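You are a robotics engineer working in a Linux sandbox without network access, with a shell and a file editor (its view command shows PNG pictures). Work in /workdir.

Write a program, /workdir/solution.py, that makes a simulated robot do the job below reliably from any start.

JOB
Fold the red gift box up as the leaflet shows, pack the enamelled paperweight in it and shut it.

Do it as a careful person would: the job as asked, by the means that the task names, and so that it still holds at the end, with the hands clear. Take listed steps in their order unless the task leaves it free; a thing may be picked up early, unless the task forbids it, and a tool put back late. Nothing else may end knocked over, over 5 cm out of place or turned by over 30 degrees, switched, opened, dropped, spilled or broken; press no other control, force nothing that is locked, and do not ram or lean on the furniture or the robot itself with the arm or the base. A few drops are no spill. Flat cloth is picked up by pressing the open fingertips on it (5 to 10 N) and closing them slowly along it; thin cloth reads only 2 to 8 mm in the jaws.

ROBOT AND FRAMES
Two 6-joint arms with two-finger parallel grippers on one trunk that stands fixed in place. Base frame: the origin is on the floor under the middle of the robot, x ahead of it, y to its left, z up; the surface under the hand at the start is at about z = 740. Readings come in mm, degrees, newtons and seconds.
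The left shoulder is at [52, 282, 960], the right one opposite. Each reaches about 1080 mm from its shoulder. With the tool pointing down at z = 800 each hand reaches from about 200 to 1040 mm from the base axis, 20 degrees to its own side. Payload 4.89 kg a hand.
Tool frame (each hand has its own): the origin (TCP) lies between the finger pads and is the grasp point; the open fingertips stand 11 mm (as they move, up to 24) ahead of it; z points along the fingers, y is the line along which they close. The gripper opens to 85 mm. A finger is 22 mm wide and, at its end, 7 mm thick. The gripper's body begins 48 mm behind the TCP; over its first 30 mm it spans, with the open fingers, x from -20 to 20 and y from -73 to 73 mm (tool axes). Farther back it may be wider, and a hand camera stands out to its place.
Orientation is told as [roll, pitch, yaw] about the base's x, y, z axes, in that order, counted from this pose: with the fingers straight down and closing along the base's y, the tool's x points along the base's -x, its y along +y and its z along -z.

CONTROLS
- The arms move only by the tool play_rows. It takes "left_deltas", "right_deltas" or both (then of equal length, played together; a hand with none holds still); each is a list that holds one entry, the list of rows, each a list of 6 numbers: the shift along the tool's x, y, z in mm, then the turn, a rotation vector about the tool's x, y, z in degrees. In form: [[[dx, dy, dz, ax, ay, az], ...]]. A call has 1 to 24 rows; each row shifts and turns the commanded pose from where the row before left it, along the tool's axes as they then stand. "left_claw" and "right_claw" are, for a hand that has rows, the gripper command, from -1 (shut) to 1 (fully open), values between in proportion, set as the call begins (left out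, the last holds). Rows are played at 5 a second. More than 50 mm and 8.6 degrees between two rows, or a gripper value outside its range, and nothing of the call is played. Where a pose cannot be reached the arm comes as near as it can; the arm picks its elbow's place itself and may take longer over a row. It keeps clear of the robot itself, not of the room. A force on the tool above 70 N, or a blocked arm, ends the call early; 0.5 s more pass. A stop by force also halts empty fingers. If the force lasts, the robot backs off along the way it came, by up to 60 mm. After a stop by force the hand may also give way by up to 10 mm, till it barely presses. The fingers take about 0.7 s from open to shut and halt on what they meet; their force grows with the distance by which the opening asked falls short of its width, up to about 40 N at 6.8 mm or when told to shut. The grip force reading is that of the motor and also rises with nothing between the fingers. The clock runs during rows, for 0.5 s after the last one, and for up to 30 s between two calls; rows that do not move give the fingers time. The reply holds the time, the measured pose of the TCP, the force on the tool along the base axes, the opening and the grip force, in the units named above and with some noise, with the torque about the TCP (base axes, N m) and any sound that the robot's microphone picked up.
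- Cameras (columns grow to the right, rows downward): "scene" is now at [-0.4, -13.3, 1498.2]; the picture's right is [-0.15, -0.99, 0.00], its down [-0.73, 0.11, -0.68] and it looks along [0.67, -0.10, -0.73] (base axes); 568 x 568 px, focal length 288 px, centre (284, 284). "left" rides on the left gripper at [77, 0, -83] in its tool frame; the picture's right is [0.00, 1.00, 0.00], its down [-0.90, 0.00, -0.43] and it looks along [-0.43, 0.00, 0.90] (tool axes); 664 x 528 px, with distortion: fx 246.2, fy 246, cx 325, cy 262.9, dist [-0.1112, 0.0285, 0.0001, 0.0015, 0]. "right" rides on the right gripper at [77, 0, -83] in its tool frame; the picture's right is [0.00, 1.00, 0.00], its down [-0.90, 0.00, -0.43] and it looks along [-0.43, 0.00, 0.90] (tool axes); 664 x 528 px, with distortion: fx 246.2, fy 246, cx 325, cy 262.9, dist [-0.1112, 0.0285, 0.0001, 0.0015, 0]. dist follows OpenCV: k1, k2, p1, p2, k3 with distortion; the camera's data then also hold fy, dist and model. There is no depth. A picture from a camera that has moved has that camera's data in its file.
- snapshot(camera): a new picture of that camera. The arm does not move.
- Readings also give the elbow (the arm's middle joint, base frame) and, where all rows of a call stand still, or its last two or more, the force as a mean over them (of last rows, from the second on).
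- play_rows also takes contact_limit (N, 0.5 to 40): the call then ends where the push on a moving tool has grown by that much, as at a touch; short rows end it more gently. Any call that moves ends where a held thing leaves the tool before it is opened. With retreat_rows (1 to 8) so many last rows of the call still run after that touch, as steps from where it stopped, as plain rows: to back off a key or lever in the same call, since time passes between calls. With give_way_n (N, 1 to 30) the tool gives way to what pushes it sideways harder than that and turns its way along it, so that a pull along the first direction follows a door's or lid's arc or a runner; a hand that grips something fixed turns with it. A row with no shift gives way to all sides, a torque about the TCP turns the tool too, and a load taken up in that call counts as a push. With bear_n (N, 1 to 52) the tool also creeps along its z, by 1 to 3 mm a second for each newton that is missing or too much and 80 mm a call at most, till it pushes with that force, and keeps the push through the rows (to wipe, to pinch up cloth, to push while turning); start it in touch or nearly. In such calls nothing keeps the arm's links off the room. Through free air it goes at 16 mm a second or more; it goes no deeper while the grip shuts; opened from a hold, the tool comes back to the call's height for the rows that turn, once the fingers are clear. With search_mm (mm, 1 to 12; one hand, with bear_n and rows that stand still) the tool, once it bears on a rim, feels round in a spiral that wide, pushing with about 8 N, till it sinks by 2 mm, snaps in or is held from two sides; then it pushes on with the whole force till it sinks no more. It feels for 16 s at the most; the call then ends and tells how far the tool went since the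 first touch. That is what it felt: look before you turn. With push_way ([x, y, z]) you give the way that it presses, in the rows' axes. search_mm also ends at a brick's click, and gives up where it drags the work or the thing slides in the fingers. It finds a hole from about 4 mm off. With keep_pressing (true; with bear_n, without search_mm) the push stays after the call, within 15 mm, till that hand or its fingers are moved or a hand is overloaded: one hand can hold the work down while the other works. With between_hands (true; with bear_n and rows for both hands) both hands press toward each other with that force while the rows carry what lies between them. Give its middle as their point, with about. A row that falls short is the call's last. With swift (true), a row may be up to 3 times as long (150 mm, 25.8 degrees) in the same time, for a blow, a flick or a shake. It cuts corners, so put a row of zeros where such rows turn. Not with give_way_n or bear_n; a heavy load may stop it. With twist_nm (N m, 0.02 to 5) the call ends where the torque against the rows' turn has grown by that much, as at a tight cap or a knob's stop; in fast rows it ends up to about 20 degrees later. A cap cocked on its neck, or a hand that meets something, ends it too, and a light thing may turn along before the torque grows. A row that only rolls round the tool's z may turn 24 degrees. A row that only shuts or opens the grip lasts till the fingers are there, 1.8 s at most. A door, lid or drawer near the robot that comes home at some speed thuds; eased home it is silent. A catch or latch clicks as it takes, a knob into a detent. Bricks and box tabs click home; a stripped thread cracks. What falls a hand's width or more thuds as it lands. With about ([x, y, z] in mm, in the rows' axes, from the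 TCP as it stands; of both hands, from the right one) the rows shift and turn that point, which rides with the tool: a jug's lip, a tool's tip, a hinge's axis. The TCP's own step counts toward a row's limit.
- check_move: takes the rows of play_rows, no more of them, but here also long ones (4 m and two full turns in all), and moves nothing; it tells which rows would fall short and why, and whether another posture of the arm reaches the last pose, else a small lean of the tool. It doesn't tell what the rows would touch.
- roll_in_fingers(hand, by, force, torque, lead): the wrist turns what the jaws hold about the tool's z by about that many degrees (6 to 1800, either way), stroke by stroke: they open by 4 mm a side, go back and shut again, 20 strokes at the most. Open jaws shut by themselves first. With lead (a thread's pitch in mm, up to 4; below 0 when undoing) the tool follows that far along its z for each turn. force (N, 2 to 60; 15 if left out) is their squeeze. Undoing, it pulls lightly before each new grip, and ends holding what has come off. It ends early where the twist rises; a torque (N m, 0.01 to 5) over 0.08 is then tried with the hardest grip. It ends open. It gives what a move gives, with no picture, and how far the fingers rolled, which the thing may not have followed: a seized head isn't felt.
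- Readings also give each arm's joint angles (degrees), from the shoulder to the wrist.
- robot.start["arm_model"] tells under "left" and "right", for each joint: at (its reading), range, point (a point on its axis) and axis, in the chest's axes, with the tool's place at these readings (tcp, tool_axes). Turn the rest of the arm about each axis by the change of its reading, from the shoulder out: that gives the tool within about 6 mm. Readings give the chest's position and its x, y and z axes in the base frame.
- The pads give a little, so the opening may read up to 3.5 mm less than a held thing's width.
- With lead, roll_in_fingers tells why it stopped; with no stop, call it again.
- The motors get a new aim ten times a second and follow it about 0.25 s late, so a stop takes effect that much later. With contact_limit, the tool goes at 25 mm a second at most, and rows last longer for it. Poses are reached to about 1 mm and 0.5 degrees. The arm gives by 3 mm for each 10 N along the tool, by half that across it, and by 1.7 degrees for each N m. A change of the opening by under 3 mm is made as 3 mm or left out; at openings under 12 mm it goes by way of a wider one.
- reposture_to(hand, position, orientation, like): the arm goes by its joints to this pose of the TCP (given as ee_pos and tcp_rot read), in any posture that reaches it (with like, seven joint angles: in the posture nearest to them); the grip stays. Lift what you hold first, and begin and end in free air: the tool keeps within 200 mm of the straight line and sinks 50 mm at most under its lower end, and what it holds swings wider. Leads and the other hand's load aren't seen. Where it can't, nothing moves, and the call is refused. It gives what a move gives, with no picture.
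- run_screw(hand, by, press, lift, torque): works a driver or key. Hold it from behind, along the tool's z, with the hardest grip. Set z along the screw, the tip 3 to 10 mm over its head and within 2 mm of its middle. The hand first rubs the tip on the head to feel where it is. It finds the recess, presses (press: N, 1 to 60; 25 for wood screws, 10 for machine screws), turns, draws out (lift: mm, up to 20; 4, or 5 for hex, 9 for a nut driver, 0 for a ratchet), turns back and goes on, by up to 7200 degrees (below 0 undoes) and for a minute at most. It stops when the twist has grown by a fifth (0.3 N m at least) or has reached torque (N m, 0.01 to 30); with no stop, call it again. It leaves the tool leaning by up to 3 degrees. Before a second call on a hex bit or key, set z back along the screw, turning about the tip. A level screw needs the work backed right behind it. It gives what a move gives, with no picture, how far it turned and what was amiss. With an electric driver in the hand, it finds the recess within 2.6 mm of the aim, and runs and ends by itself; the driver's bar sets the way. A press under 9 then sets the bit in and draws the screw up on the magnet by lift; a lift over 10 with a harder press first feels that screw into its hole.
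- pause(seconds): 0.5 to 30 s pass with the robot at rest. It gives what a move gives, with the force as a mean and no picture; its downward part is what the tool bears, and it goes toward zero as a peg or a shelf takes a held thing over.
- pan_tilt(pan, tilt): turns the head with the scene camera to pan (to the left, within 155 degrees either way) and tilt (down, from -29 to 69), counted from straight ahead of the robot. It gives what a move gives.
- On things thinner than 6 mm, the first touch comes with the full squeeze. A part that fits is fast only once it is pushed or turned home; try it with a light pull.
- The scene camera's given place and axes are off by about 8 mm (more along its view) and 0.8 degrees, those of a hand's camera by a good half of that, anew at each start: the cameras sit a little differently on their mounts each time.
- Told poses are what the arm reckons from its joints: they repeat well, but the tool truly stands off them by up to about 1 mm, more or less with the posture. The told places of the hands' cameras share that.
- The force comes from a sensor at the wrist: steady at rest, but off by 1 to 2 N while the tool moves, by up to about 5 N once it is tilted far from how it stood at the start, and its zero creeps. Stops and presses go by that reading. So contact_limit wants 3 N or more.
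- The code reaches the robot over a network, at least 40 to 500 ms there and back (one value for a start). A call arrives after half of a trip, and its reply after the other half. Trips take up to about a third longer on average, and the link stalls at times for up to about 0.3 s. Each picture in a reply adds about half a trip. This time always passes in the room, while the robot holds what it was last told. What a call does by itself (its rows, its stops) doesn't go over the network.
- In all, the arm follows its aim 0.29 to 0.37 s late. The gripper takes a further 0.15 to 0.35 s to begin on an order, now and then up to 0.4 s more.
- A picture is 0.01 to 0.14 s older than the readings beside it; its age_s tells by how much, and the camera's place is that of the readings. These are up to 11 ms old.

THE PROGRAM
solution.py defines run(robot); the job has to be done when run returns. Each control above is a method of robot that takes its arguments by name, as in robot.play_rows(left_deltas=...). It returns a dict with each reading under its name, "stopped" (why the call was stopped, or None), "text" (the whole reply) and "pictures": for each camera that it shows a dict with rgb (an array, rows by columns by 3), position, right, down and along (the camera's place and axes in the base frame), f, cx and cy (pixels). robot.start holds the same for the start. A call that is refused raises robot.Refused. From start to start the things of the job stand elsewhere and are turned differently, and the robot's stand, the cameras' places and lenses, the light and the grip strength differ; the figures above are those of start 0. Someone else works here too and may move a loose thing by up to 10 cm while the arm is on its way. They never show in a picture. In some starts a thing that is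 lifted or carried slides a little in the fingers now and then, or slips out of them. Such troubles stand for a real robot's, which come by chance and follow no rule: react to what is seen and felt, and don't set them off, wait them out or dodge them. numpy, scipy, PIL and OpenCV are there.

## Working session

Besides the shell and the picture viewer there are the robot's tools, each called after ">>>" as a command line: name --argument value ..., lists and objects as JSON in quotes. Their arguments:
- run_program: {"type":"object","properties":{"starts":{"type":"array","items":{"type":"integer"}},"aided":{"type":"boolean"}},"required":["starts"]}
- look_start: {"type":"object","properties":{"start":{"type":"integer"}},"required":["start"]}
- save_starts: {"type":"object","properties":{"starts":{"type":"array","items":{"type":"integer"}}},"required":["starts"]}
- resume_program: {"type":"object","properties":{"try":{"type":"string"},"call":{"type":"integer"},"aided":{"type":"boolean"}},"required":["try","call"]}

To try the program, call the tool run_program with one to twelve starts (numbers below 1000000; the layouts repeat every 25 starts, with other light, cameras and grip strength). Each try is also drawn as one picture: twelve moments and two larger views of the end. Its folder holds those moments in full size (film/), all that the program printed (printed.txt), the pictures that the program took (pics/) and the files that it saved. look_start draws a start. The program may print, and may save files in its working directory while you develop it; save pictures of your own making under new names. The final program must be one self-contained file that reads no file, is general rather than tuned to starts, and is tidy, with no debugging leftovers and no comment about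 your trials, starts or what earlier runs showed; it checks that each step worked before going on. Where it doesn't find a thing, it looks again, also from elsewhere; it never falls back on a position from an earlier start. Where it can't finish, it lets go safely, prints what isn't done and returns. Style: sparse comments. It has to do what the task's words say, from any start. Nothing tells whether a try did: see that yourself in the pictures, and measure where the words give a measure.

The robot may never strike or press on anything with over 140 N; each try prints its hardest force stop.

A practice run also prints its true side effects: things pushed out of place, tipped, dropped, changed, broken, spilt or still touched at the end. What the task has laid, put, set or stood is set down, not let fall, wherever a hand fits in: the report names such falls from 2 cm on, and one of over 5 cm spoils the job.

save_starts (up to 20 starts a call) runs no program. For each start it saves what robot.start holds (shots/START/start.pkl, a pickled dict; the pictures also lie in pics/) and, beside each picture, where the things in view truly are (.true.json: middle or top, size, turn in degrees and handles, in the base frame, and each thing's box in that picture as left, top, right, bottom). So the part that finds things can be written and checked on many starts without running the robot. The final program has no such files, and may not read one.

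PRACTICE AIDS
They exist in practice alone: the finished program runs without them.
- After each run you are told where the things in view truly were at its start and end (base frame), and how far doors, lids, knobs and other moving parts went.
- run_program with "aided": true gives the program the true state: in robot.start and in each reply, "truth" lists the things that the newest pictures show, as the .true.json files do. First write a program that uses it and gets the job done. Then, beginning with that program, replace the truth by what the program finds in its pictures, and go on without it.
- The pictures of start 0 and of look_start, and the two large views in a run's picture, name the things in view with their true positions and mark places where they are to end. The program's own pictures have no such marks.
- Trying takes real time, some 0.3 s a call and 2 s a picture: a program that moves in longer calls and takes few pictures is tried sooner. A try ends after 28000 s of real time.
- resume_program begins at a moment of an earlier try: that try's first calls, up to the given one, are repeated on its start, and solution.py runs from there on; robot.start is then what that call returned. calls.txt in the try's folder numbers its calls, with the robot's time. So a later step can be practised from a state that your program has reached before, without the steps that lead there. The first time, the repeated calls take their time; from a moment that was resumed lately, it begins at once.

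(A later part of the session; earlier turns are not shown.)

>>> run_program --starts '[112,120]' --aided true

```text
start 112: the program ran to its end; ended at 562 s after 291 calls; force stops 0; side effects: gift is still touched; picture: runs/092_start112/film.png
truly, at the start (base frame, mm): red gift box middle [392.0, 5.0, 741.0], turned 17.0 degrees; enamelled paperweight middle [424.0, -205.0, 751.0], turned -6.0 degrees; red gift box inside top [392.0, 6.0, 743.0], turned 17.0 degrees; box leaflet middle [702.0, 27.0, 873.0], turned -109.0 degrees; red gift box right back ear middle [477.0, 113.0, 741.0], turned to 0.0 degrees (shut 90.0, open 0.0); red gift box right side middle [500.0, 39.0, 741.0], turned to 0.0 degrees (shut 90.0, open 0.0); red gift box right lid wing middle [444.0, 182.0, 741.0], turned to 0.0 degrees (shut 90.0, open 0.0); red gift box right front ear middle [524.0, -38.0, 741.0], turned to -0.0 degrees (shut 90.0, open 0.0); red gift box inner wall middle [430.0, -117.0, 741.0], turned to -0.0 degrees (shut 90.0, open 0.0); red gift box back wall middle [369.0, 80.0, 741.0], turned to -0.0 degrees (shut 90.0, open 0.0); red gift box wall top middle [423.0, -94.0, 741.0], turned to -0.0 degrees (shut 90.0, open 0.0); red gift box lid middle [347.0, 149.0, 741.0], turned to -0.0 degrees (shut 90.0, open 0.0); red gift box front wall middle [416.0, -70.0, 741.0], turned to -0.0 degrees (shut 90.0, open 0.0); red gift box lid flap middle [327.0, 215.0, 741.0], turned to 0.0 degrees (shut 90.0, open 0.0)
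truly, at the end (base frame, mm): red gift box middle [395.0, 9.0, 741.0], turned 16.0 degrees; enamelled paperweight middle [424.0, -205.0, 751.0], turned -6.0 degrees; red gift box inside top [395.0, 10.0, 743.0], turned 16.0 degrees; red gift box inner wall middle [409.0, -39.0, 764.0], turned to 94.9 degrees (shut 90.0, open 0.0); red gift box wall top middle [410.0, -43.0, 785.0], turned to 84.1 degrees (shut 90.0, open 0.0); red gift box front wall middle [411.0, -46.0, 763.0], turned to 89.3 degrees (shut 90.0, open 0.0); red gift box left front ear middle [349.0, -60.0, 763.0], turned to 89.6 degrees (shut 90.0, open 0.0); red gift box right front ear middle [472.0, -25.0, 763.0], turned to 89.6 degrees (shut 90.0, open 0.0); red gift box back wall middle [375.0, 79.0, 755.0], turned to 40.4 degrees (shut 90.0, open 0.0); red gift box left back ear middle [316.0, 41.0, 763.0], turned to 89.8 degrees (shut 90.0, open 0.0); red gift box left side middle [308.0, -17.0, 763.0], turned to 90.2 degrees (shut 90.0, open 0.0); red gift box right back ear middle [445.0, 79.0, 763.0], turned to 89.4 degrees (shut 90.0, open 0.0); red gift box right side middle [483.0, 34.0, 763.0], turned to 90.4 degrees (shut 90.0, open 0.0); red gift box lid flap middle [345.0, 183.0, 846.0], turned to 1.2 degrees (shut 90.0, open 0.0); red gift box right lid wing middle [445.0, 149.0, 816.0], turned to 91.4 degrees (shut 90.0, open 0.0); red gift box lid middle [359.0, 133.0, 802.0], turned to -0.5 degrees (shut 90.0, open 0.0)
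truly, parts that move: red gift box right back ear turns from 90 (shut) to 0 (open) degrees: 0 at the start, -27.9 to 155.1 on the way, 89.4 at the end; red gift box right side turns from 90 (shut) to 0 (open) degrees: 0 at the start, 0 to 146.5 on the way, 90.4 at the end; red gift box right lid wing turns from 90 (shut) to 0 (open) degrees: 0 at the start, -0.3 to 158.6 on the way, 91.4 at the end; red gift box right front ear turns from 90 (shut) to 0 (open) degrees: -0 at the start, -27.9 to 156.3 on the way, 89.6 at the end; red gift box inner wall turns from 90 (shut) to 0 (open) degrees: -0 at the start, -0.7 to 109.4 on the way, 94.9 at the end; red gift box back wall turns from 90 (shut) to 0 (open) degrees: -0 at the start, -0.1 to 91.1 on the way, 40.4 at the end; red gift box wall top turns from 90 (shut) to 0 (open) degrees: -0 at the start, -0.4 to 98.4 on the way, 84.1 at the end; red gift box lid turns from 90 (shut) to 0 (open) degrees: -0 at the start, -2.7 to 4.3 on the way, -0.5 at the end
~~~~~~~
     'pack': self.pack, 'shut': self.shut}[kind](task)
     ~~~~~~~~~~~~~~~~~~~~~~~~~~~~~~~~~~~~~~~~~~~^^^^^^
  File "solution.py", line 1327, in fold_wing
    self.check_angles(hand, {name: 82})
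    ~~~~~~~~~~~~~~~~~^^^^^^^^^^^^^^^^^^
  File "solution.py", line 1144, in check_angles
    complaint = fault(self.look(station.worker)) and fault(self.hover(station.worker, station.spots[0]))
                                ^^^^^^^^^^^^^^
AttributeError: 'str' object has no attribute 'worker'

Traceback (most recent call last):
  File "solution.py", line 1694, in
fw=89 wt=84 iw=95 bw=40 fl=1 s+=90 fe+=90 be+=89 w+=91 s-=90 fe-=90 be-=90

start 120: the program ran to its end; ended at 570 s after 302 calls; force stops 0; side effects: gift is still touched; picture: runs/092_start120/film.png
truly, at the start (base frame, mm): red gift box middle [745.0, 104.0, 741.0], turned -21.0 degrees; enamelled paperweight middle [791.0, -202.0, 751.0], turned 82.0 degrees; red gift box inside top [746.0, 106.0, 743.0], turned -21.0 degrees; red gift box left lid wing middle [705.0, 285.0, 741.0], turned to 0.0 degrees (shut 90.0, open 0.0); red gift box lid flap middle [825.0, 309.0, 741.0], turned to 0.0 degrees (shut 90.0, open 0.0); red gift box lid middle [800.0, 245.0, 741.0], turned to -0.0 degrees (shut 90.0, open 0.0); red gift box left back ear middle [668.0, 218.0, 741.0], turned to 0.0 degrees (shut 90.0, open 0.0); red gift box back wall middle [774.0, 177.0, 741.0], turned to -0.0 degrees (shut 90.0, open 0.0); red gift box left side middle [640.0, 145.0, 741.0], turned to 0.0 degrees (shut 90.0, open 0.0); red gift box right lid wing middle [897.0, 211.0, 741.0], turned to 0.0 degrees (shut 90.0, open 0.0); red gift box right back ear middle [879.0, 136.0, 741.0], turned to 0.0 degrees (shut 90.0, open 0.0); red gift box left front ear middle [611.0, 70.0, 741.0], turned to -0.0 degrees (shut 90.0, open 0.0); red gift box right side middle [851.0, 63.0, 741.0],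 turned to 0.0 degrees (shut 90.0, open 0.0); red gift box front wall middle [717.0, 31.0, 741.0], turned to -0.0 degrees (shut 90.0, open 0.0); red gift box wall top middle [708.0, 8.0, 741.0], turned to -0.0 degrees (shut 90.0, open 0.0); red gift box inner wall middle [699.0, -15.0, 741.0], turned to -0.0 degrees (shut 90.0, open 0.0)
truly, at the end (base frame, mm): red gift box middle [675.0, 72.0, 741.0], turned 0.0 degrees; enamelled paperweight middle [791.0, -202.0, 751.0], turned 82.0 degrees; red gift box inside top [675.0, 74.0, 743.0], turned 0.0 degrees; red gift box inner wall middle [675.0, 23.0, 764.0], turned to 97.8 degrees (shut 90.0, open 0.0); red gift box wall top middle [675.0, 19.0, 785.0], turned to 81.2 degrees (shut 90.0, open 0.0); red gift box front wall middle [675.0, 16.0, 763.0], turned to 89.4 degrees (shut 90.0, open 0.0); red gift box back wall middle [675.0, 145.0, 756.0], turned to 44.0 degrees (shut 90.0, open 0.0); red gift box right front ear middle [740.0, 19.0, 764.0], turned to 89.5 degrees (shut 90.0, open 0.0); red gift box left front ear middle [611.0, 19.0, 763.0], turned to 89.5 degrees (shut 90.0, open 0.0); red gift box right back ear middle [743.0, 125.0, 763.0], turned to 90.6 degrees (shut 90.0, open 0.0); red gift box right side middle [767.0, 73.0, 763.0], turned to 88.6 degrees (shut 90.0, open 0.0); red gift box left back ear middle [608.0, 125.0, 763.0], turned to 90.4 degrees (shut 90.0, open 0.0); red gift box lid flap middle [675.0, 246.0, 855.0], turned to 1.5 degrees (shut 90.0, open 0.0); red gift box left side middle [584.0, 72.0, 763.0], turned to 89.8 degrees (shut 90.0, open 0.0); red gift box right lid wing middle [761.0, 189.0, 820.0], turned to 95.5 degrees (shut 90.0, open 0.0); red gift box lid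 middle [675.0, 197.0, 807.0], turned to -0.1 degrees (shut 90.0, open 0.0)
truly, parts that move: red gift box left lid wing turns from 90 (shut) to 0 (open) degrees: 0 at the start, 0 to 0.9 on the way, 0.9 at the end; red gift box lid flap turns from 90 (shut) to 0 (open) degrees: 0 at the start, -3.5 to 4.3 on the way, 1.5 at the end; red gift box lid turns from 90 (shut) to 0 (open) degrees: -0 at the start, -1.1 to 9.3 on the way, -0.1 at the end; red gift box left back ear turns from 90 (shut) to 0 (open) degrees: 0 at the start, -42.6 to 157 on the way, 90.4 at the end; red gift box back wall turns from 90 (shut) to 0 (open) degrees: -0 at the start, -0.1 to 91.5 on the way, 44 at the end; red gift box left side turns from 90 (shut) to 0 (open) degrees: 0 at the start, 0 to 149.9 on the way, 89.8 at the end; red gift box right lid wing turns from 90 (shut) to 0 (open) degrees: 0 at the start, 0 to 162.8 on the way, 95.5 at the end; red gift box right back ear turns from 90 (shut) to 0 (open) degrees: 0 at the start, -27.9 to 157.5 on the way, 90.6 at the end
~~~~~~~
     'pack': self.pack, 'shut': self.shut}[kind](task)
     ~~~~~~~~~~~~~~~~~~~~~~~~~~~~~~~~~~~~~~~~~~~^^^^^^
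  File "solution.py", line 1327, in fold_wing
    self.check_angles(hand, {name: 82})
    ~~~~~~~~~~~~~~~~~^^^^^^^^^^^^^^^^^^
  File "solution.py", line 1144, in check_angles
    complaint = fault(self.look(station.worker)) and fault(self.hover(station.worker, station.spots[0]))
                                ^^^^^^^^^^^^^^
AttributeError: 'str' object has no attribute 'worker'

Traceback (most recent call last):
  File "solution.py", line 1694, in
fw=89 wt=81 iw=98 bw=44 fl=2 s+=89 fe+=90 be+=91 w+=96 s-=90 fe-=90 be-=90 w-=1
```

```bash
cd /workdir && grep -n "check_angles" src/*.py && sed -n 1,140p src/f_job.py
```

```text
src/f_job.py:315:    def check_angles(self, station, least):
src/f_job.py:359:        self.check_angles(station, {name: 78})
src/f_job.py:380:        self.check_angles(station, {side: 65, name: 72})
src/f_job.py:388:            self.check_angles(station, {side: 75})
src/f_job.py:510:        self.check_angles(hand, {name: 82})


# ---------------------------------------------------------------- the job

ROLL = ('front wall', 'wall top', 'inner wall')


class Job:
    def __init__(self, robot):
        self.robot, self.arms = robot, Arms(robot)
        self.mounts = {name: np.zeros(6) for name in MOUNT_ERROR}
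        self.box = self.table = self.pin = None
        self.done, self.tried = [], []
        self.height, self.margin, self.dropped = HOVER, 2, False

    def agenda(self):
        sides = ['side-', 'side+'] if not self.box or abs(wrap(self.box.yaw)) < 90 else ['side+', 'side-']
        return [task for task in ['find'] + sides + AFTER_SIDES if task not in self.done]

    def do(self, task):
        kind = task.rstrip('+-')
        if kind == 'find':
            self.find()
        else:
            self.make_room()
            {'side': self.fold_side, 'front ear': self.fold_ear, 'back ear': self.fold_ear, 'front wall': self.roll_front,
             'back wall': self.raise_back, 'wing': self.fold_wing, 'flap': self.fold_flap,
             'pack': self.pack, 'shut': self.shut}[kind](task)
        self.done.append(task)

    # ---- looking

    def view(self, camera):
        return View(camera, self.robot.snapshot(camera=camera)['pictures'][camera], self.mounts[camera])

    def outlooks(self):
        """Views of the table, each from somewhere else."""
        self.park()
        yield self.view('scene')
        pan, tilt = self.robot.start['head pan, tilt']
        for aside in (25, -25):
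            self.robot.pan_tilt(pan=pan + aside, tilt=tilt)
            view = self.view('scene')
            self.robot.pan_tilt(pan=pan, tilt=tilt)
            yield view
        for hand, k in SIGN.items():
            self.arms.settle(hand, np.array([600, 100 * k, TABLE + 320, 180, -10, 0]), opening=85)
            view = self.view(hand)
            self.park()
            yield view

    def locate(self, view, guess, shift=128, twist=40):
        """The box in a view, sought ever farther from a guess; None if too little of it shows."""
        def fits(box):
            hits, share = agreement(view, box)
            return hits >= 28 and share > 0.75

        def trials():
            yield [fit_box([view], guess, spans=spans) for spans in ((5, 3, 2), (12, 6, 3, 2), (16, 12, 8, 5, 3, 2))]
            searched = search_box(view, guess, shift, twist)
            yield [searched]
            sides = [side for side in ('side+', 'side-') if side in guess.angles]
            yield [fit_box([view], box.bent({side: angle}), spans=(5, 3, 2))
                   for box in (guess, searched) for side in sides for angle in (70, 76, 82, 88, 94)]

        for boxes in trials():
            if any(map(fits, boxes)):
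                return best_fit(view, filter(fits, boxes))
        return None

    def look(self, hand, tolerance=20):
        """Correct the box's place with a hand's camera; while it is pinned, a poor view may pass."""
        view = self.view(hand)
        seen = self.locate(view, self.box)
        if seen:
            expected, self.box = self.box, seen
            if seen.gap(expected) > tolerance:
                raise Trouble('the box has moved')
        elif self.pin is None:
            raise Trouble('the box is not seen where it should be')
        return view

    def survey(self):
        """Find the box again, first from afar and then from above."""
        for view in self.outlooks():
            rough = self.locate(view, self.box) or self.locate(view, self.box, 200, 180) or self.box
            scene = view if view.name == 'scene' else self.view('scene')
            hand = LEFT if rough.origin[1] > 0 else RIGHT
            self.arms.settle(hand, within_reach(hand, np.r_[rough.world(MIDDLE) + [-50, 0, 210], 180, 0, 0]), opening=85)
            above = self.view(hand)
            seen = list(filter(None, (self.locate(above, guess) for guess in (rough, self.box))))
            if seen:
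                self.box = best_fit(above, seen)
                if self.agenda()[0] not in ('pack', 'shut'):
                    self.table = Table(scene, self.box)
                return
            self.park()
        raise Trouble('the box is not to be seen')

    def find(self):
        """Find the blank, and use its known outline to calibrate all three cameras."""
        for mount in self.mounts.values():
            mount[:] = 0
        self.box = next(filter(None, (find_blank(view) for view in self.outlooks())), None)
        if not self.box:
            raise Trouble('the blank is not to be seen')
        scene, views = self.view('scene'), []
        rough = fit_box([scene], self.box)
        for hand, k in SIGN.items():
            for offset in [(-20, 90 * k, 130, *leaning(90 * k, 20)), (-10, 0, 140, 180, 0, 0),
                           (-50, -70 * k, 160, -90 * k, 0, 0), (-90, 20 * k, 180, 180, -15, 0)]:
                self.arms.settle(hand, within_reach(hand, np.r_[self.box.world(MIDDLE), 0, 0, 0] + offset), opening=85)
                views.append(self.view(hand))
                self.box = search_box(views[-1], self.box, 64, 5)
            self.park()
        scene.mount[:3] = scene.axes @ (self.box.world(MIDDLE) - rough.world(MIDDLE))
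        self.box = fit_box(views + [scene], self.box, calibrate=True, spans=(16, 10, 6, 3, 2))
        shares = [agreement(view, self.box)[1] for view in views + [scene]]
        if min(shares) < 0.65 or np.mean(shares) < 0.88:
            raise Trouble('the views of the blank disagree')
        self.table = Table(scene, self.box)

    # ---- getting about

    def lift_clear(self, hand):
        arms, self.pin = self.arms, None
        if 1.5 < arms.width(hand) < 8:
            arms.grip(hand, 30)
        pose = arms.aim[hand]
        if arms.width(hand) > 8 and np.linalg.norm(pose[4:]) > 20 and pose[2] < TABLE + self.height - 10:
            arms.move(hand, within_reach(hand, pose - np.r_[50 * tool_axes(pose)[:, 2], 0, 0, 0]))
        arms.rise(hand, self.height)

    def let_go(self):
        for hand in sorted(SIGN, key=lambda hand: -self.arms.measured(hand)[2]):
            self.lift_clear(hand)

    def retire(self, hand, aside=ASIDE, height=290):
        self.lift_clear(hand)
        spot = within_reach(hand, np.array([430, aside * SIGN[hand], TABLE + height, 180 - 60 * SIGN[hand], 0, 0]))
```

```bash
cd /workdir && sed -n 140,560p src/f_job.py
```

```text
        spot = within_reach(hand, np.array([430, aside * SIGN[hand], TABLE + height, 180 - 60 * SIGN[hand], 0, 0]))
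        if np.linalg.norm(self.arms.aim[hand][:3] - spot[:3]) > 20:
            clear = within_reach(hand, self.arms.aim[hand] + [0, 0, 20, 0, 0, 0])
            self.arms.settle(hand, clear, at_height(spot, max(clear[2] - TABLE, height)), spot)

    def park(self):
        """Both hands out of the scene camera's way; one that the other blocks goes second."""
        hands = sorted(SIGN, key=lambda hand: SIGN[hand] * self.arms.aim[hand][1])
        with suppress(OutOfReach):
            self.let_go()
            self.retire(hands[0])
        for hand in hands[::-1]:
            self.retire(hand)

    def step_aside(self, hand, *places, gap=290):
        """Take a hand out of the other's way, to its own side of the box and of these places."""
        k = SIGN[hand]
        aside = gap + max(k * place.world(MIDDLE)[1] for place in (self.box, *places))
        if k * self.arms.aim[hand][1] > aside - 20:
            self.lift_clear(hand)
        elif hand == RIGHT and aside > ASIDE:
            self.retire(hand)
        else:
            self.retire(hand, aside, self.height + 20)

    def hover(self, hand, spot, opening=0):
        self.arms.rise(hand, self.height)
        if self.pin is None:
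            self.step_aside(OTHER[hand])
        self.arms.settle(hand, at_height(self.box.pose(*spot), self.height), opening=opening)
        return self.look(hand)

    def hold(self, hand, spot, force):
        """Pin the card with shut fingertips; the push stays while the other hand works."""
        self.hover(hand, spot)
        pose = self.box.pose(*spot)
        self.arms.descend(hand, pose + [0, 0, 16, 0, 0, 0])
        before = self.arms.force(hand)
        self.arms.move(hand, pose + [0, 0, 9, 0, 0, 0], step=4)
        self.arms.bear(hand, force, keep_pressing=True)
        strain = (self.arms.force(hand) - before)[:2]
        self.arms.bear(hand, force, self.arms.aim[hand] + np.r_[0.25 * strain, 0, 0, 0, 0], keep_pressing=True)
        if (self.arms.force(hand) - before)[2] < force / 2 or abs(self.arms.measured(hand)[2] - pose[2] - 6) > 7:
            raise Trouble('the holding hand found no firm card')

    def pinch(self, hand, pose, what):
        if self.arms.settle(hand, pose, step=10, contact_limit=6):
            raise Trouble(f'the fingers landed on the {what}')
        self.arms.grip(hand, 0)
        if not 1.5 < self.arms.width(hand) < 8:
            self.arms.grip(hand, 30)
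            raise Trouble(f'the fingers missed the {what}')

    def take_station(self, task, force=40, opening=0):
        """Set one hand to hold the box and the other over its work; returns the station and the worker's view."""
        def merit(way):
            spare = leeway(self.table, way, self.box.origin[None, :2], self.box.yaw)[0]
            return spare > 0, -self.tried.count((task, way.worker)), spare

        station = max(stations(task, self.box.yaw), key=merit)
        self.tried.append((task, station.worker))
        if station.hold is None:
            self.let_go()
            self.step_aside(OTHER[station.worker], gap=450)
        elif self.pin is None or not np.allclose(self.pin, station.hold, atol=3):
            self.let_go()
            self.hold(OTHER[station.worker], station.hold, force)
            self.pin = station.hold
        return station, self.hover(station.worker, station.spots[0], opening)

    # ---- moving the box to where both hands reach it

    def make_room(self):
        tasks = self.agenda()
        count = 2 if tasks[0] == 'pack' and not self.dropped else 1
        urgent, later = tasks[:count], tasks[count:]

        def spare(place):
            return min(best_leeway(self.table, task, place.origin[None, :2], place.yaw)[0] for task in urgent)

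        for _ in range(5):
            if spare(self.box) >= self.margin:
                return
            ends = [end for end in ENDS if 'side' + end in self.done]
            if ends:
                goal = choose_place(self.table, self.box, urgent, later, range(-20, 21, 5), self.margin)
            else:
                goal = choose_place(self.table, self.box, urgent, [], [self.box.yaw], self.margin)
            if spare(goal) < spare(self.box) + 5:
                break
            self.let_go()
            if ends:
                self.carry(goal, ends)
            else:
                self.slide(goal)
        if spare(self.box) < -15:
            raise Trouble('there is no room to work')

    def slide(self, goal):
        """Draw the flat blank toward a place with a fingertip; it follows only part of the way."""
        shift = self.box.local(goal.origin)
        way = shift / np.linalg.norm(shift)
        start = MIDDLE + 25 * way
        finish = start + min(np.linalg.norm(shift) / 0.6, 90) * way
        hand, tool = max(((hand, leaning(180 - 50 * k - self.box.yaw, lean)) for hand, k in SIGN.items() for lean in (0, 25)),
                         key=lambda option: min(reach(option[0], self.box.pose(*p, *option[1])) for p in (start, finish)))
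        self.hold(hand, (*start, *tool), 12)
        self.arms.bear(hand, 12, self.arms.aim[hand] + np.r_[self.box.axes @ (finish - start), 0, 0, 0], step=8)
        self.arms.rise(hand, self.height)
        self.box = self.box.moved(self.box.child(*0.6 * (finish - start)[:2], 0))
        self.look(hand, tolerance=np.inf)

    def carry(self, goal, ends):
        hand, grip, way = plan_carry(self.table, self.box, goal, ends, 28 if 'pack' in self.done else 14)
        self.step_aside(OTHER[hand], *way, gap=330)
        self.hover(hand, grip, opening=30)
        self.arms.descend(hand, self.box.pose(*grip))
        self.arms.grip(hand, 0)
        if not 1.5 < self.arms.width(hand) < 8:
            self.arms.grip(hand, 30)
            raise Trouble('the fingers missed the side wall')
        try:
            blocked = self.arms.move(hand, *(place.pose(*grip) + [0, 0, 1.5, 0, 0, 0] for place in [self.box] + way),
                                     step=15, carrying=True, contact_limit=12)
        finally:
            x, y, _, azimuth, _, _ = self.arms.measured(hand)
            self.box = self.box.moved(Place(x, y, azimuth - grip[3], TABLE).child(-grip[0], 0, 0))
            self.arms.grip(hand, 30)
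        if blocked:
            raise Trouble('the box met something')
        self.arms.rise(hand, self.height)
        self.look(hand, tolerance=60)

    # ---- folding

    def lift_edge(self, hand, at, length, push, top):
        """Press a fingertip against a flat panel's cut edge and lift it by friction; tells whether it was felt to rise.

        at(u, z) is the pose with the finger's face u out from the hinge and its end z above the table."""
        arms = self.arms
        outward = at(1, 0)[:3] - at(0, 0)[:3]

        def height():
            return arms.measured(hand)[2] - TABLE

        arms.descend(hand, at(length + 6, 4.5))
        free = arms.force(hand)
        # A panel that juts far over the table's edge droops.
        skim = 0.7 if self.table.support(at(length - 11, 0)) > -20 else -5
        for depth in (-1.8, -2.6, -3.4):
            arms.move(hand, at(length + 6, depth), step=1, rest=2)
            if (arms.force(hand) - free)[2] > 2.5:
                skim = height() + 0.8
                break
        u, z, pressure, retakes = length + 2, skim + 0.3, 0.0, 3
        arms.move(hand, at(length + 6, z), at(u, z), step=3, rest=1)
        while pressure < push - 1.5:
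            if u < length - 14:
                arms.move(hand, at(u + 3, 8), at(length + 7, 8))
                return False
            if pressure > 2.5 and height() > skim + 0.45 and retakes:
                u, retakes = u + 0.3 * pressure + 0.7, retakes - 1
            else:
                u -= np.clip(0.3 * (push - pressure), 0.5, 2)
            z += np.clip(0.7 * (skim - height()), -0.6, 0.6)
            arms.move(hand, at(u, z), rest=1)
            pressure = (arms.force(hand) - free) @ outward
        hinge = u + 0.3 * pressure - length
        arms.move(hand, *(at(hinge + (length - 0.3 * push) * c + 1.2 * s, z + (length - 0.4 * push) * s + 1.2 * (1 - c))
                          for c, s in map(cs, np.arange(3.5, top + 0.1, 3.5))), step=4)
        lifted = np.linalg.norm(arms.force(hand) - free) > 4
        c, s = cs(top)
        arms.move(hand, at(length * c + 8, length * s + 8), at(length + 7, length * s + 8))
        return lifted

    def check_angles(self, station, least):
        """Look at panels that were just bent, if need be from a second place; each has to reach its least angle."""
        def fault(view):
            for name in least:
                angle = read_angle(view, self.box, name)
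                if angle < least[name]:
                    return f'the {name} stands at only {angle:.0f} degrees'
                self.box.angles[name] = angle
                self.box.loose.discard(name)
            return None

        self.box.loose.update(least)
        complaint = fault(self.look(station.worker)) and fault(self.hover(station.worker, station.spots[0]))
        if complaint:
            raise Trouble(complaint)

    def fold_side(self, name):
        """Bend a side far over, so that it springs back upright."""
        station, view = self.take_station(name)
        hand, (x, y, outward) = station.worker, PANELS[name][1]
        hinge, length, radius = self.box.child(x, y, outward), 43.3, 34

        def at(u, z):
            return hinge.pose(u + 11, 0, z, station.spots[0][3] - outward)

        def against(angle):
            c, s = cs(angle)
            if angle <= 90:
                return at((length - 1) * c + s, max(1.4 + (length - 1) * (s - 1) + radius, 2))
            return at(radius * c + 1.35 * s, 1.4 + radius * s - 1.35 * c)

        angle = read_angle(view, self.box, name) if name in self.box.loose else 0
        ears = [ear + name[-1] for ear in ('front ear', 'back ear')]
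        self.box.loose.update(ears + [name])
        if angle < 35:
            self.lift_edge(hand, at, length, 15, 50)
        if angle < 80:
            over = 154 if angle < 70 else 154 + 0.7 * (87 - angle)
            self.arms.move(hand, at(length + 7, 40), at(length + 7, 4))
            self.arms.move(hand, *map(against, np.arange(over, 13, -7.5)[::-1]), rest=2)
            self.arms.pause(10)
            self.arms.move(hand, *map(against, np.arange(over, 64, -15)))
        self.box.angles.update({name: 87, **dict.fromkeys(ears, -19)})
        self.arms.rise(hand, self.height)
        self.check_angles(station, {name: 78})

    def fold_ear(self, name):
        station = self.take_station(name)[0]
        hand, s, k, side = station.worker, ENDS[name[-1]], SIGN[station.worker], 'side' + name[-1]

        def at(x, y, z=7):
            return self.box.pose(s * x, k * y, z, 180)

        self.arms.descend(hand, at(142, 66))
        self.box.loose.add(name)
        # Halfway the finger slides upward, which lifts the ear's corner over the slots in the base.
        sweep = [(132, 75), (122, 82), (112, 95), (100, 105), (85, 104), (70, 97), (58, 87), (52, 77),
                 (55, 68, 14), (58, 60, 21), (58, 53, 21), (57, 44, 14), (60, 35), (67.5, 28.7)]
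        if self.arms.move(hand, *(at(*p) for p in sweep), rest=2, contact_limit=12):
            self.arms.move(hand, self.arms.aim[hand] + np.r_[self.box.axes @ [0, 10 * k, 5], 0, 0, 0], step=4)
            raise Trouble('it caught on something')
        self.arms.pause(4)
        self.arms.move(hand, at(54, 33), at(42, 41), at(38, 41), step=15)
        self.box.angles[name] = 90
        self.arms.rise(hand, self.height)
        self.check_angles(station, {side: 65, name: 72})
        if hand == LEFT:
            outside = self.box.pose(s * 120, 0, 25, 180)
            self.arms.move(hand, at_height(outside, self.height))
            self.arms.descend(hand, outside)
            self.arms.move(hand, self.box.pose(s * 102.5, 0, 25, 180), step=10, rest=8)
            self.arms.move(hand, outside, step=10)
            self.arms.rise(hand, self.height)
            self.check_angles(station, {side: 75})

    def roll_front(self, task):
        """Raise the front wall, roll it over the ears and press its tabs home."""
        arms, hand = self.arms, self.take_station(task)[0].worker

        def face(y, z):
            return self.box.pose(0, y - 11, z, -90)

        def inner_tip(y, z):
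            c, s = cs(25)
            return self.box.pose(0, y - 21 * c, z - 21 * s - 1, 180, 0, -25)

        def outer_tip(y, opening, lean=0):
            c, s = cs(lean)
            return self.box.pose(0, y + opening / 2 * c, 9 + opening / 2 * s - short_tips(opening), 180, 0, -lean)

        self.box.loose.add(task)
        if 'front wall' not in self.box.angles:
            if not self.lift_edge(hand, lambda u, z: face(-92.5 - u, z), 55, 13, 46):
                raise Trouble('its edge did not come up')
            arms.move(hand, face(-154.5, 4), rest=1)
            self.box.angles.update(zip(ROLL, (42, 41, 2)))
            arms.clicks = 0
            arms.move(hand, *(face(*p) for p in [(-144, 3), (-141, 12), (-130, 29), (-116, 46), (-98.5, 60), (-82.5, 67),
                                                 (-62, 71), (-45, 72), (-33, 69), (-25, 60), (-22, 49)]), step=6, rest=4)
            arms.move(hand, face(-34, 75), face(-69, 76), face(-114, 70), step=20)
        if self.box.angles['inner wall'] < 20:
            over = [(-75, 70), (-52, 72), (-36, 66), (-22, 51), (-17, 40)]
        else:
            over = [(-70, 66), (-60, 60), (-56, 52), (-46, 50), (-32, 49), (-21, 44)]
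        arms.settle(hand, inner_tip(-125, 66), opening=42)
        arms.move(hand, *(inner_tip(*p) for p in [(-95, 66), *over, (-17, 28)]), step=6, rest=2)
        self.box.angles.update(zip(ROLL, (52, 57, 41)))
        for opening, lean in [(38, 10), (32, 0), (25, 0)]:
            arms.move(hand, outer_tip(-58, opening, lean), step=5, opening=opening, rest=2)
        for _ in range(10):
            # A slight lift keeps the tabs from jamming on the base before they reach their slots.
            width = arms.width(hand)
            arms.move(hand, outer_tip(-58.5, max(width - 6, 8)) + [0, 0, 3 * (width < 23), 0, 0, 0],
                      step=3, opening=max(width - 12, 0), rest=4)
            if width < 14:
                break
        arms.move(hand, outer_tip(-68, 30), opening=30, rest=3)
        arms.rise(hand, 70)
        for x in (0, 50, -50):
            arms.settle(hand, self.box.pose(x, -52, 62, 180), opening=0)
            arms.move(hand, self.box.pose(x, -52, 48, 180), self.box.pose(x, -52, 39, 180), step=3, rest=3)
            arms.rise(hand, 62)
            if arms.clicks >= 2:
                break
        else:
            raise Trouble('the tabs did not click home')
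        self.box.angles.update(zip(ROLL, (90, 88, 92)))
        self.box.angles.update({kind + end: 90 for kind in ('side', 'front ear') for end in ENDS})
        self.box.loose.discard(task)
        arms.rise(hand, self.height)
        self.look(hand)

    def see_cover(self, hand, spot=(-30, 235, 0, 180)):
        """Find how back wall and lid have come to rest."""
        self.box.loose.add('back wall')
        view = self.hover(hand, spot, 85)
        self.box.loose.discard('back wall')
        self.box = match_cover(view, self.box)
        return view

    def raise_back(self, task):
        """Tip the tray up onto its back wall and set it down again; the cover comes halfway up with it."""
        arms, station = self.arms, self.take_station(task)[0]
        hand, end = station.worker, np.sign(station.spots[1][0])

        def at(angle, out=0):
            return self.box.pose(*tipped(end, angle, out))

        arms.settle(hand, at(0, 110), at(0, 60), opening=30)
        self.pinch(hand, at(0), 'side wall')
        self.box.loose.add(task)
        self.height = 180
        arms.move(hand, *map(at, np.linspace(0, 97, 20)), rest=1, carrying=True)
        arms.pause(5)
        arms.move(hand, *map(at, np.linspace(97, 0, 20)), rest=1, carrying=True, contact_limit=15)
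        arms.grip(hand, 30)
        arms.move(hand, at(0, 70))
        self.box.angles.update(RAISED)
        self.see_cover(LEFT)
        if self.box.angles['back wall'] < 35:
            raise Trouble('the cover sank back')

    def fold_wing(self, name):
        """Twist a wing inward between the fingers, then squeeze it against the lid."""
        arms, hand, s = self.arms, self.take_station(name, 48, 85)[0].worker, ENDS[name[-1]]

        def at(angle, y=170):
            return self.box.pose(*on_wing(name, self.box.angles, angle, y))

        def on_lid(x, off, y=172):
            return self.box.pose(*astride('lid', self.box.angles, s * x, y, off))

        angle = 0
        if name in self.box.loose:
            arms.move(hand, on_lid(66, 20, 260), opening=70, rest=2)
            angle = read_angle(self.look(hand), self.box, name)
        self.box.loose.add(name)
        if angle < 50:
            arms.settle(hand, at(angle, 215), opening=50)
            self.pinch(hand, at(angle), 'wing')
            arms.move(hand, *map(at, np.linspace(angle, 128, 17)), rest=5)
            arms.move(hand, *map(at, range(120, 63, -8)))
            arms.grip(hand, 24)
            arms.move(hand, at(64, 225))
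        if angle < 85:
            arms.settle(hand, on_lid(130, -2, 225), on_lid(130, -2), opening=40)
            arms.move(hand, on_lid(86, -2), step=8, rest=1)
            arms.grip(hand, 20)
            arms.move(hand, on_lid(80, 8.5), on_lid(62, 8.5), step=5, rest=1)
            squeeze = 14.5 if angle < 70 else 12.0
            arms.move(hand, on_lid(62, squeeze / 2 - 1.5), step=2, opening=squeeze, rest=3)
            arms.pause(3)
            arms.move(hand, on_lid(66, 20), step=5, opening=70, rest=2)
            arms.move(hand, on_lid(66, 20, 260), rest=1)
        self.box.angles[name] = 90
        self.check_angles(hand, {name: 82})

    def fold_flap(self, name):
        """Pinch the flap and turn it about its crease. It is left underbent: its spring keeps the lid shut."""
        arms, hand = self.arms, self.take_station(name, 48, 85)[0].worker
        bend = read_angle(self.see_cover(hand), self.box, name) if name in self.box.loose else 0
        rest = np.array([self.box.angles['back wall'], self.box.angles['lid']])

        def on_flap(angle, y=219.5):
            wall, lid = rest + (np.array([32, 0]) - rest) * max(angle - 50, 0) / 53
            return self.box.pose(*astride(name, {'back wall': wall, 'lid': lid, name: angle}, 0, y))

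        self.box.loose.add(name)
        if bend < 45:
            arms.settle(hand, on_flap(bend, 260), opening=50)
            self.pinch(hand, on_flap(bend), name)
            arms.move(hand, *map(on_flap, np.linspace(bend, 103, 16)), rest=1)
            arms.pause(5)
            arms.move(hand, *map(on_flap, np.linspace(103, 55, 8)), rest=1)
            arms.grip(hand, 30)
            arms.move(hand, on_flap(55, 270))
        self.box.angles[name] = 57
        if read_angle(self.see_cover(hand), self.box, name) < 35:
            raise Trouble('the flap sprang back')
        self.box.loose.discard(name)

    # ---- packing

    def floor_at(self, place):
        """Height of what lies under a place: the bottom of the box or the table."""
        return TABLE + CARD * (np.abs(self.box.local(place.origin)[:2]) < [91, 54]).all()

    def seek_weight(self):
        """Look in and before the box, then everywhere; what the scene camera shows is checked from above."""
        view = self.hover(RIGHT, (0, -40, 0, 180), opening=75)
        weight = find_weight(view, self.table, self.box.child(0, -90, 0), 140, self.dropped)
        if weight:
            return weight
        for view in self.outlooks():
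            weight = find_weight(view, self.table, WORKSPACE, 520)
            if weight and view.name == 'scene':
                x, y, _ = weight.origin
                hand, above = LEFT if y > 50 else RIGHT, np.array([x - 50, np.clip(y, -ASIDE, ASIDE), TABLE + 300, 180, 0, 0])
                self.arms.settle(hand, within_reach(hand, above), opening=75)
                weight = find_weight(self.view(hand), self.table, weight, 150)
            if weight:
                return weight
            self.park()
        raise Trouble('the paperweight is not to be seen')

    def pack(self, task):
```

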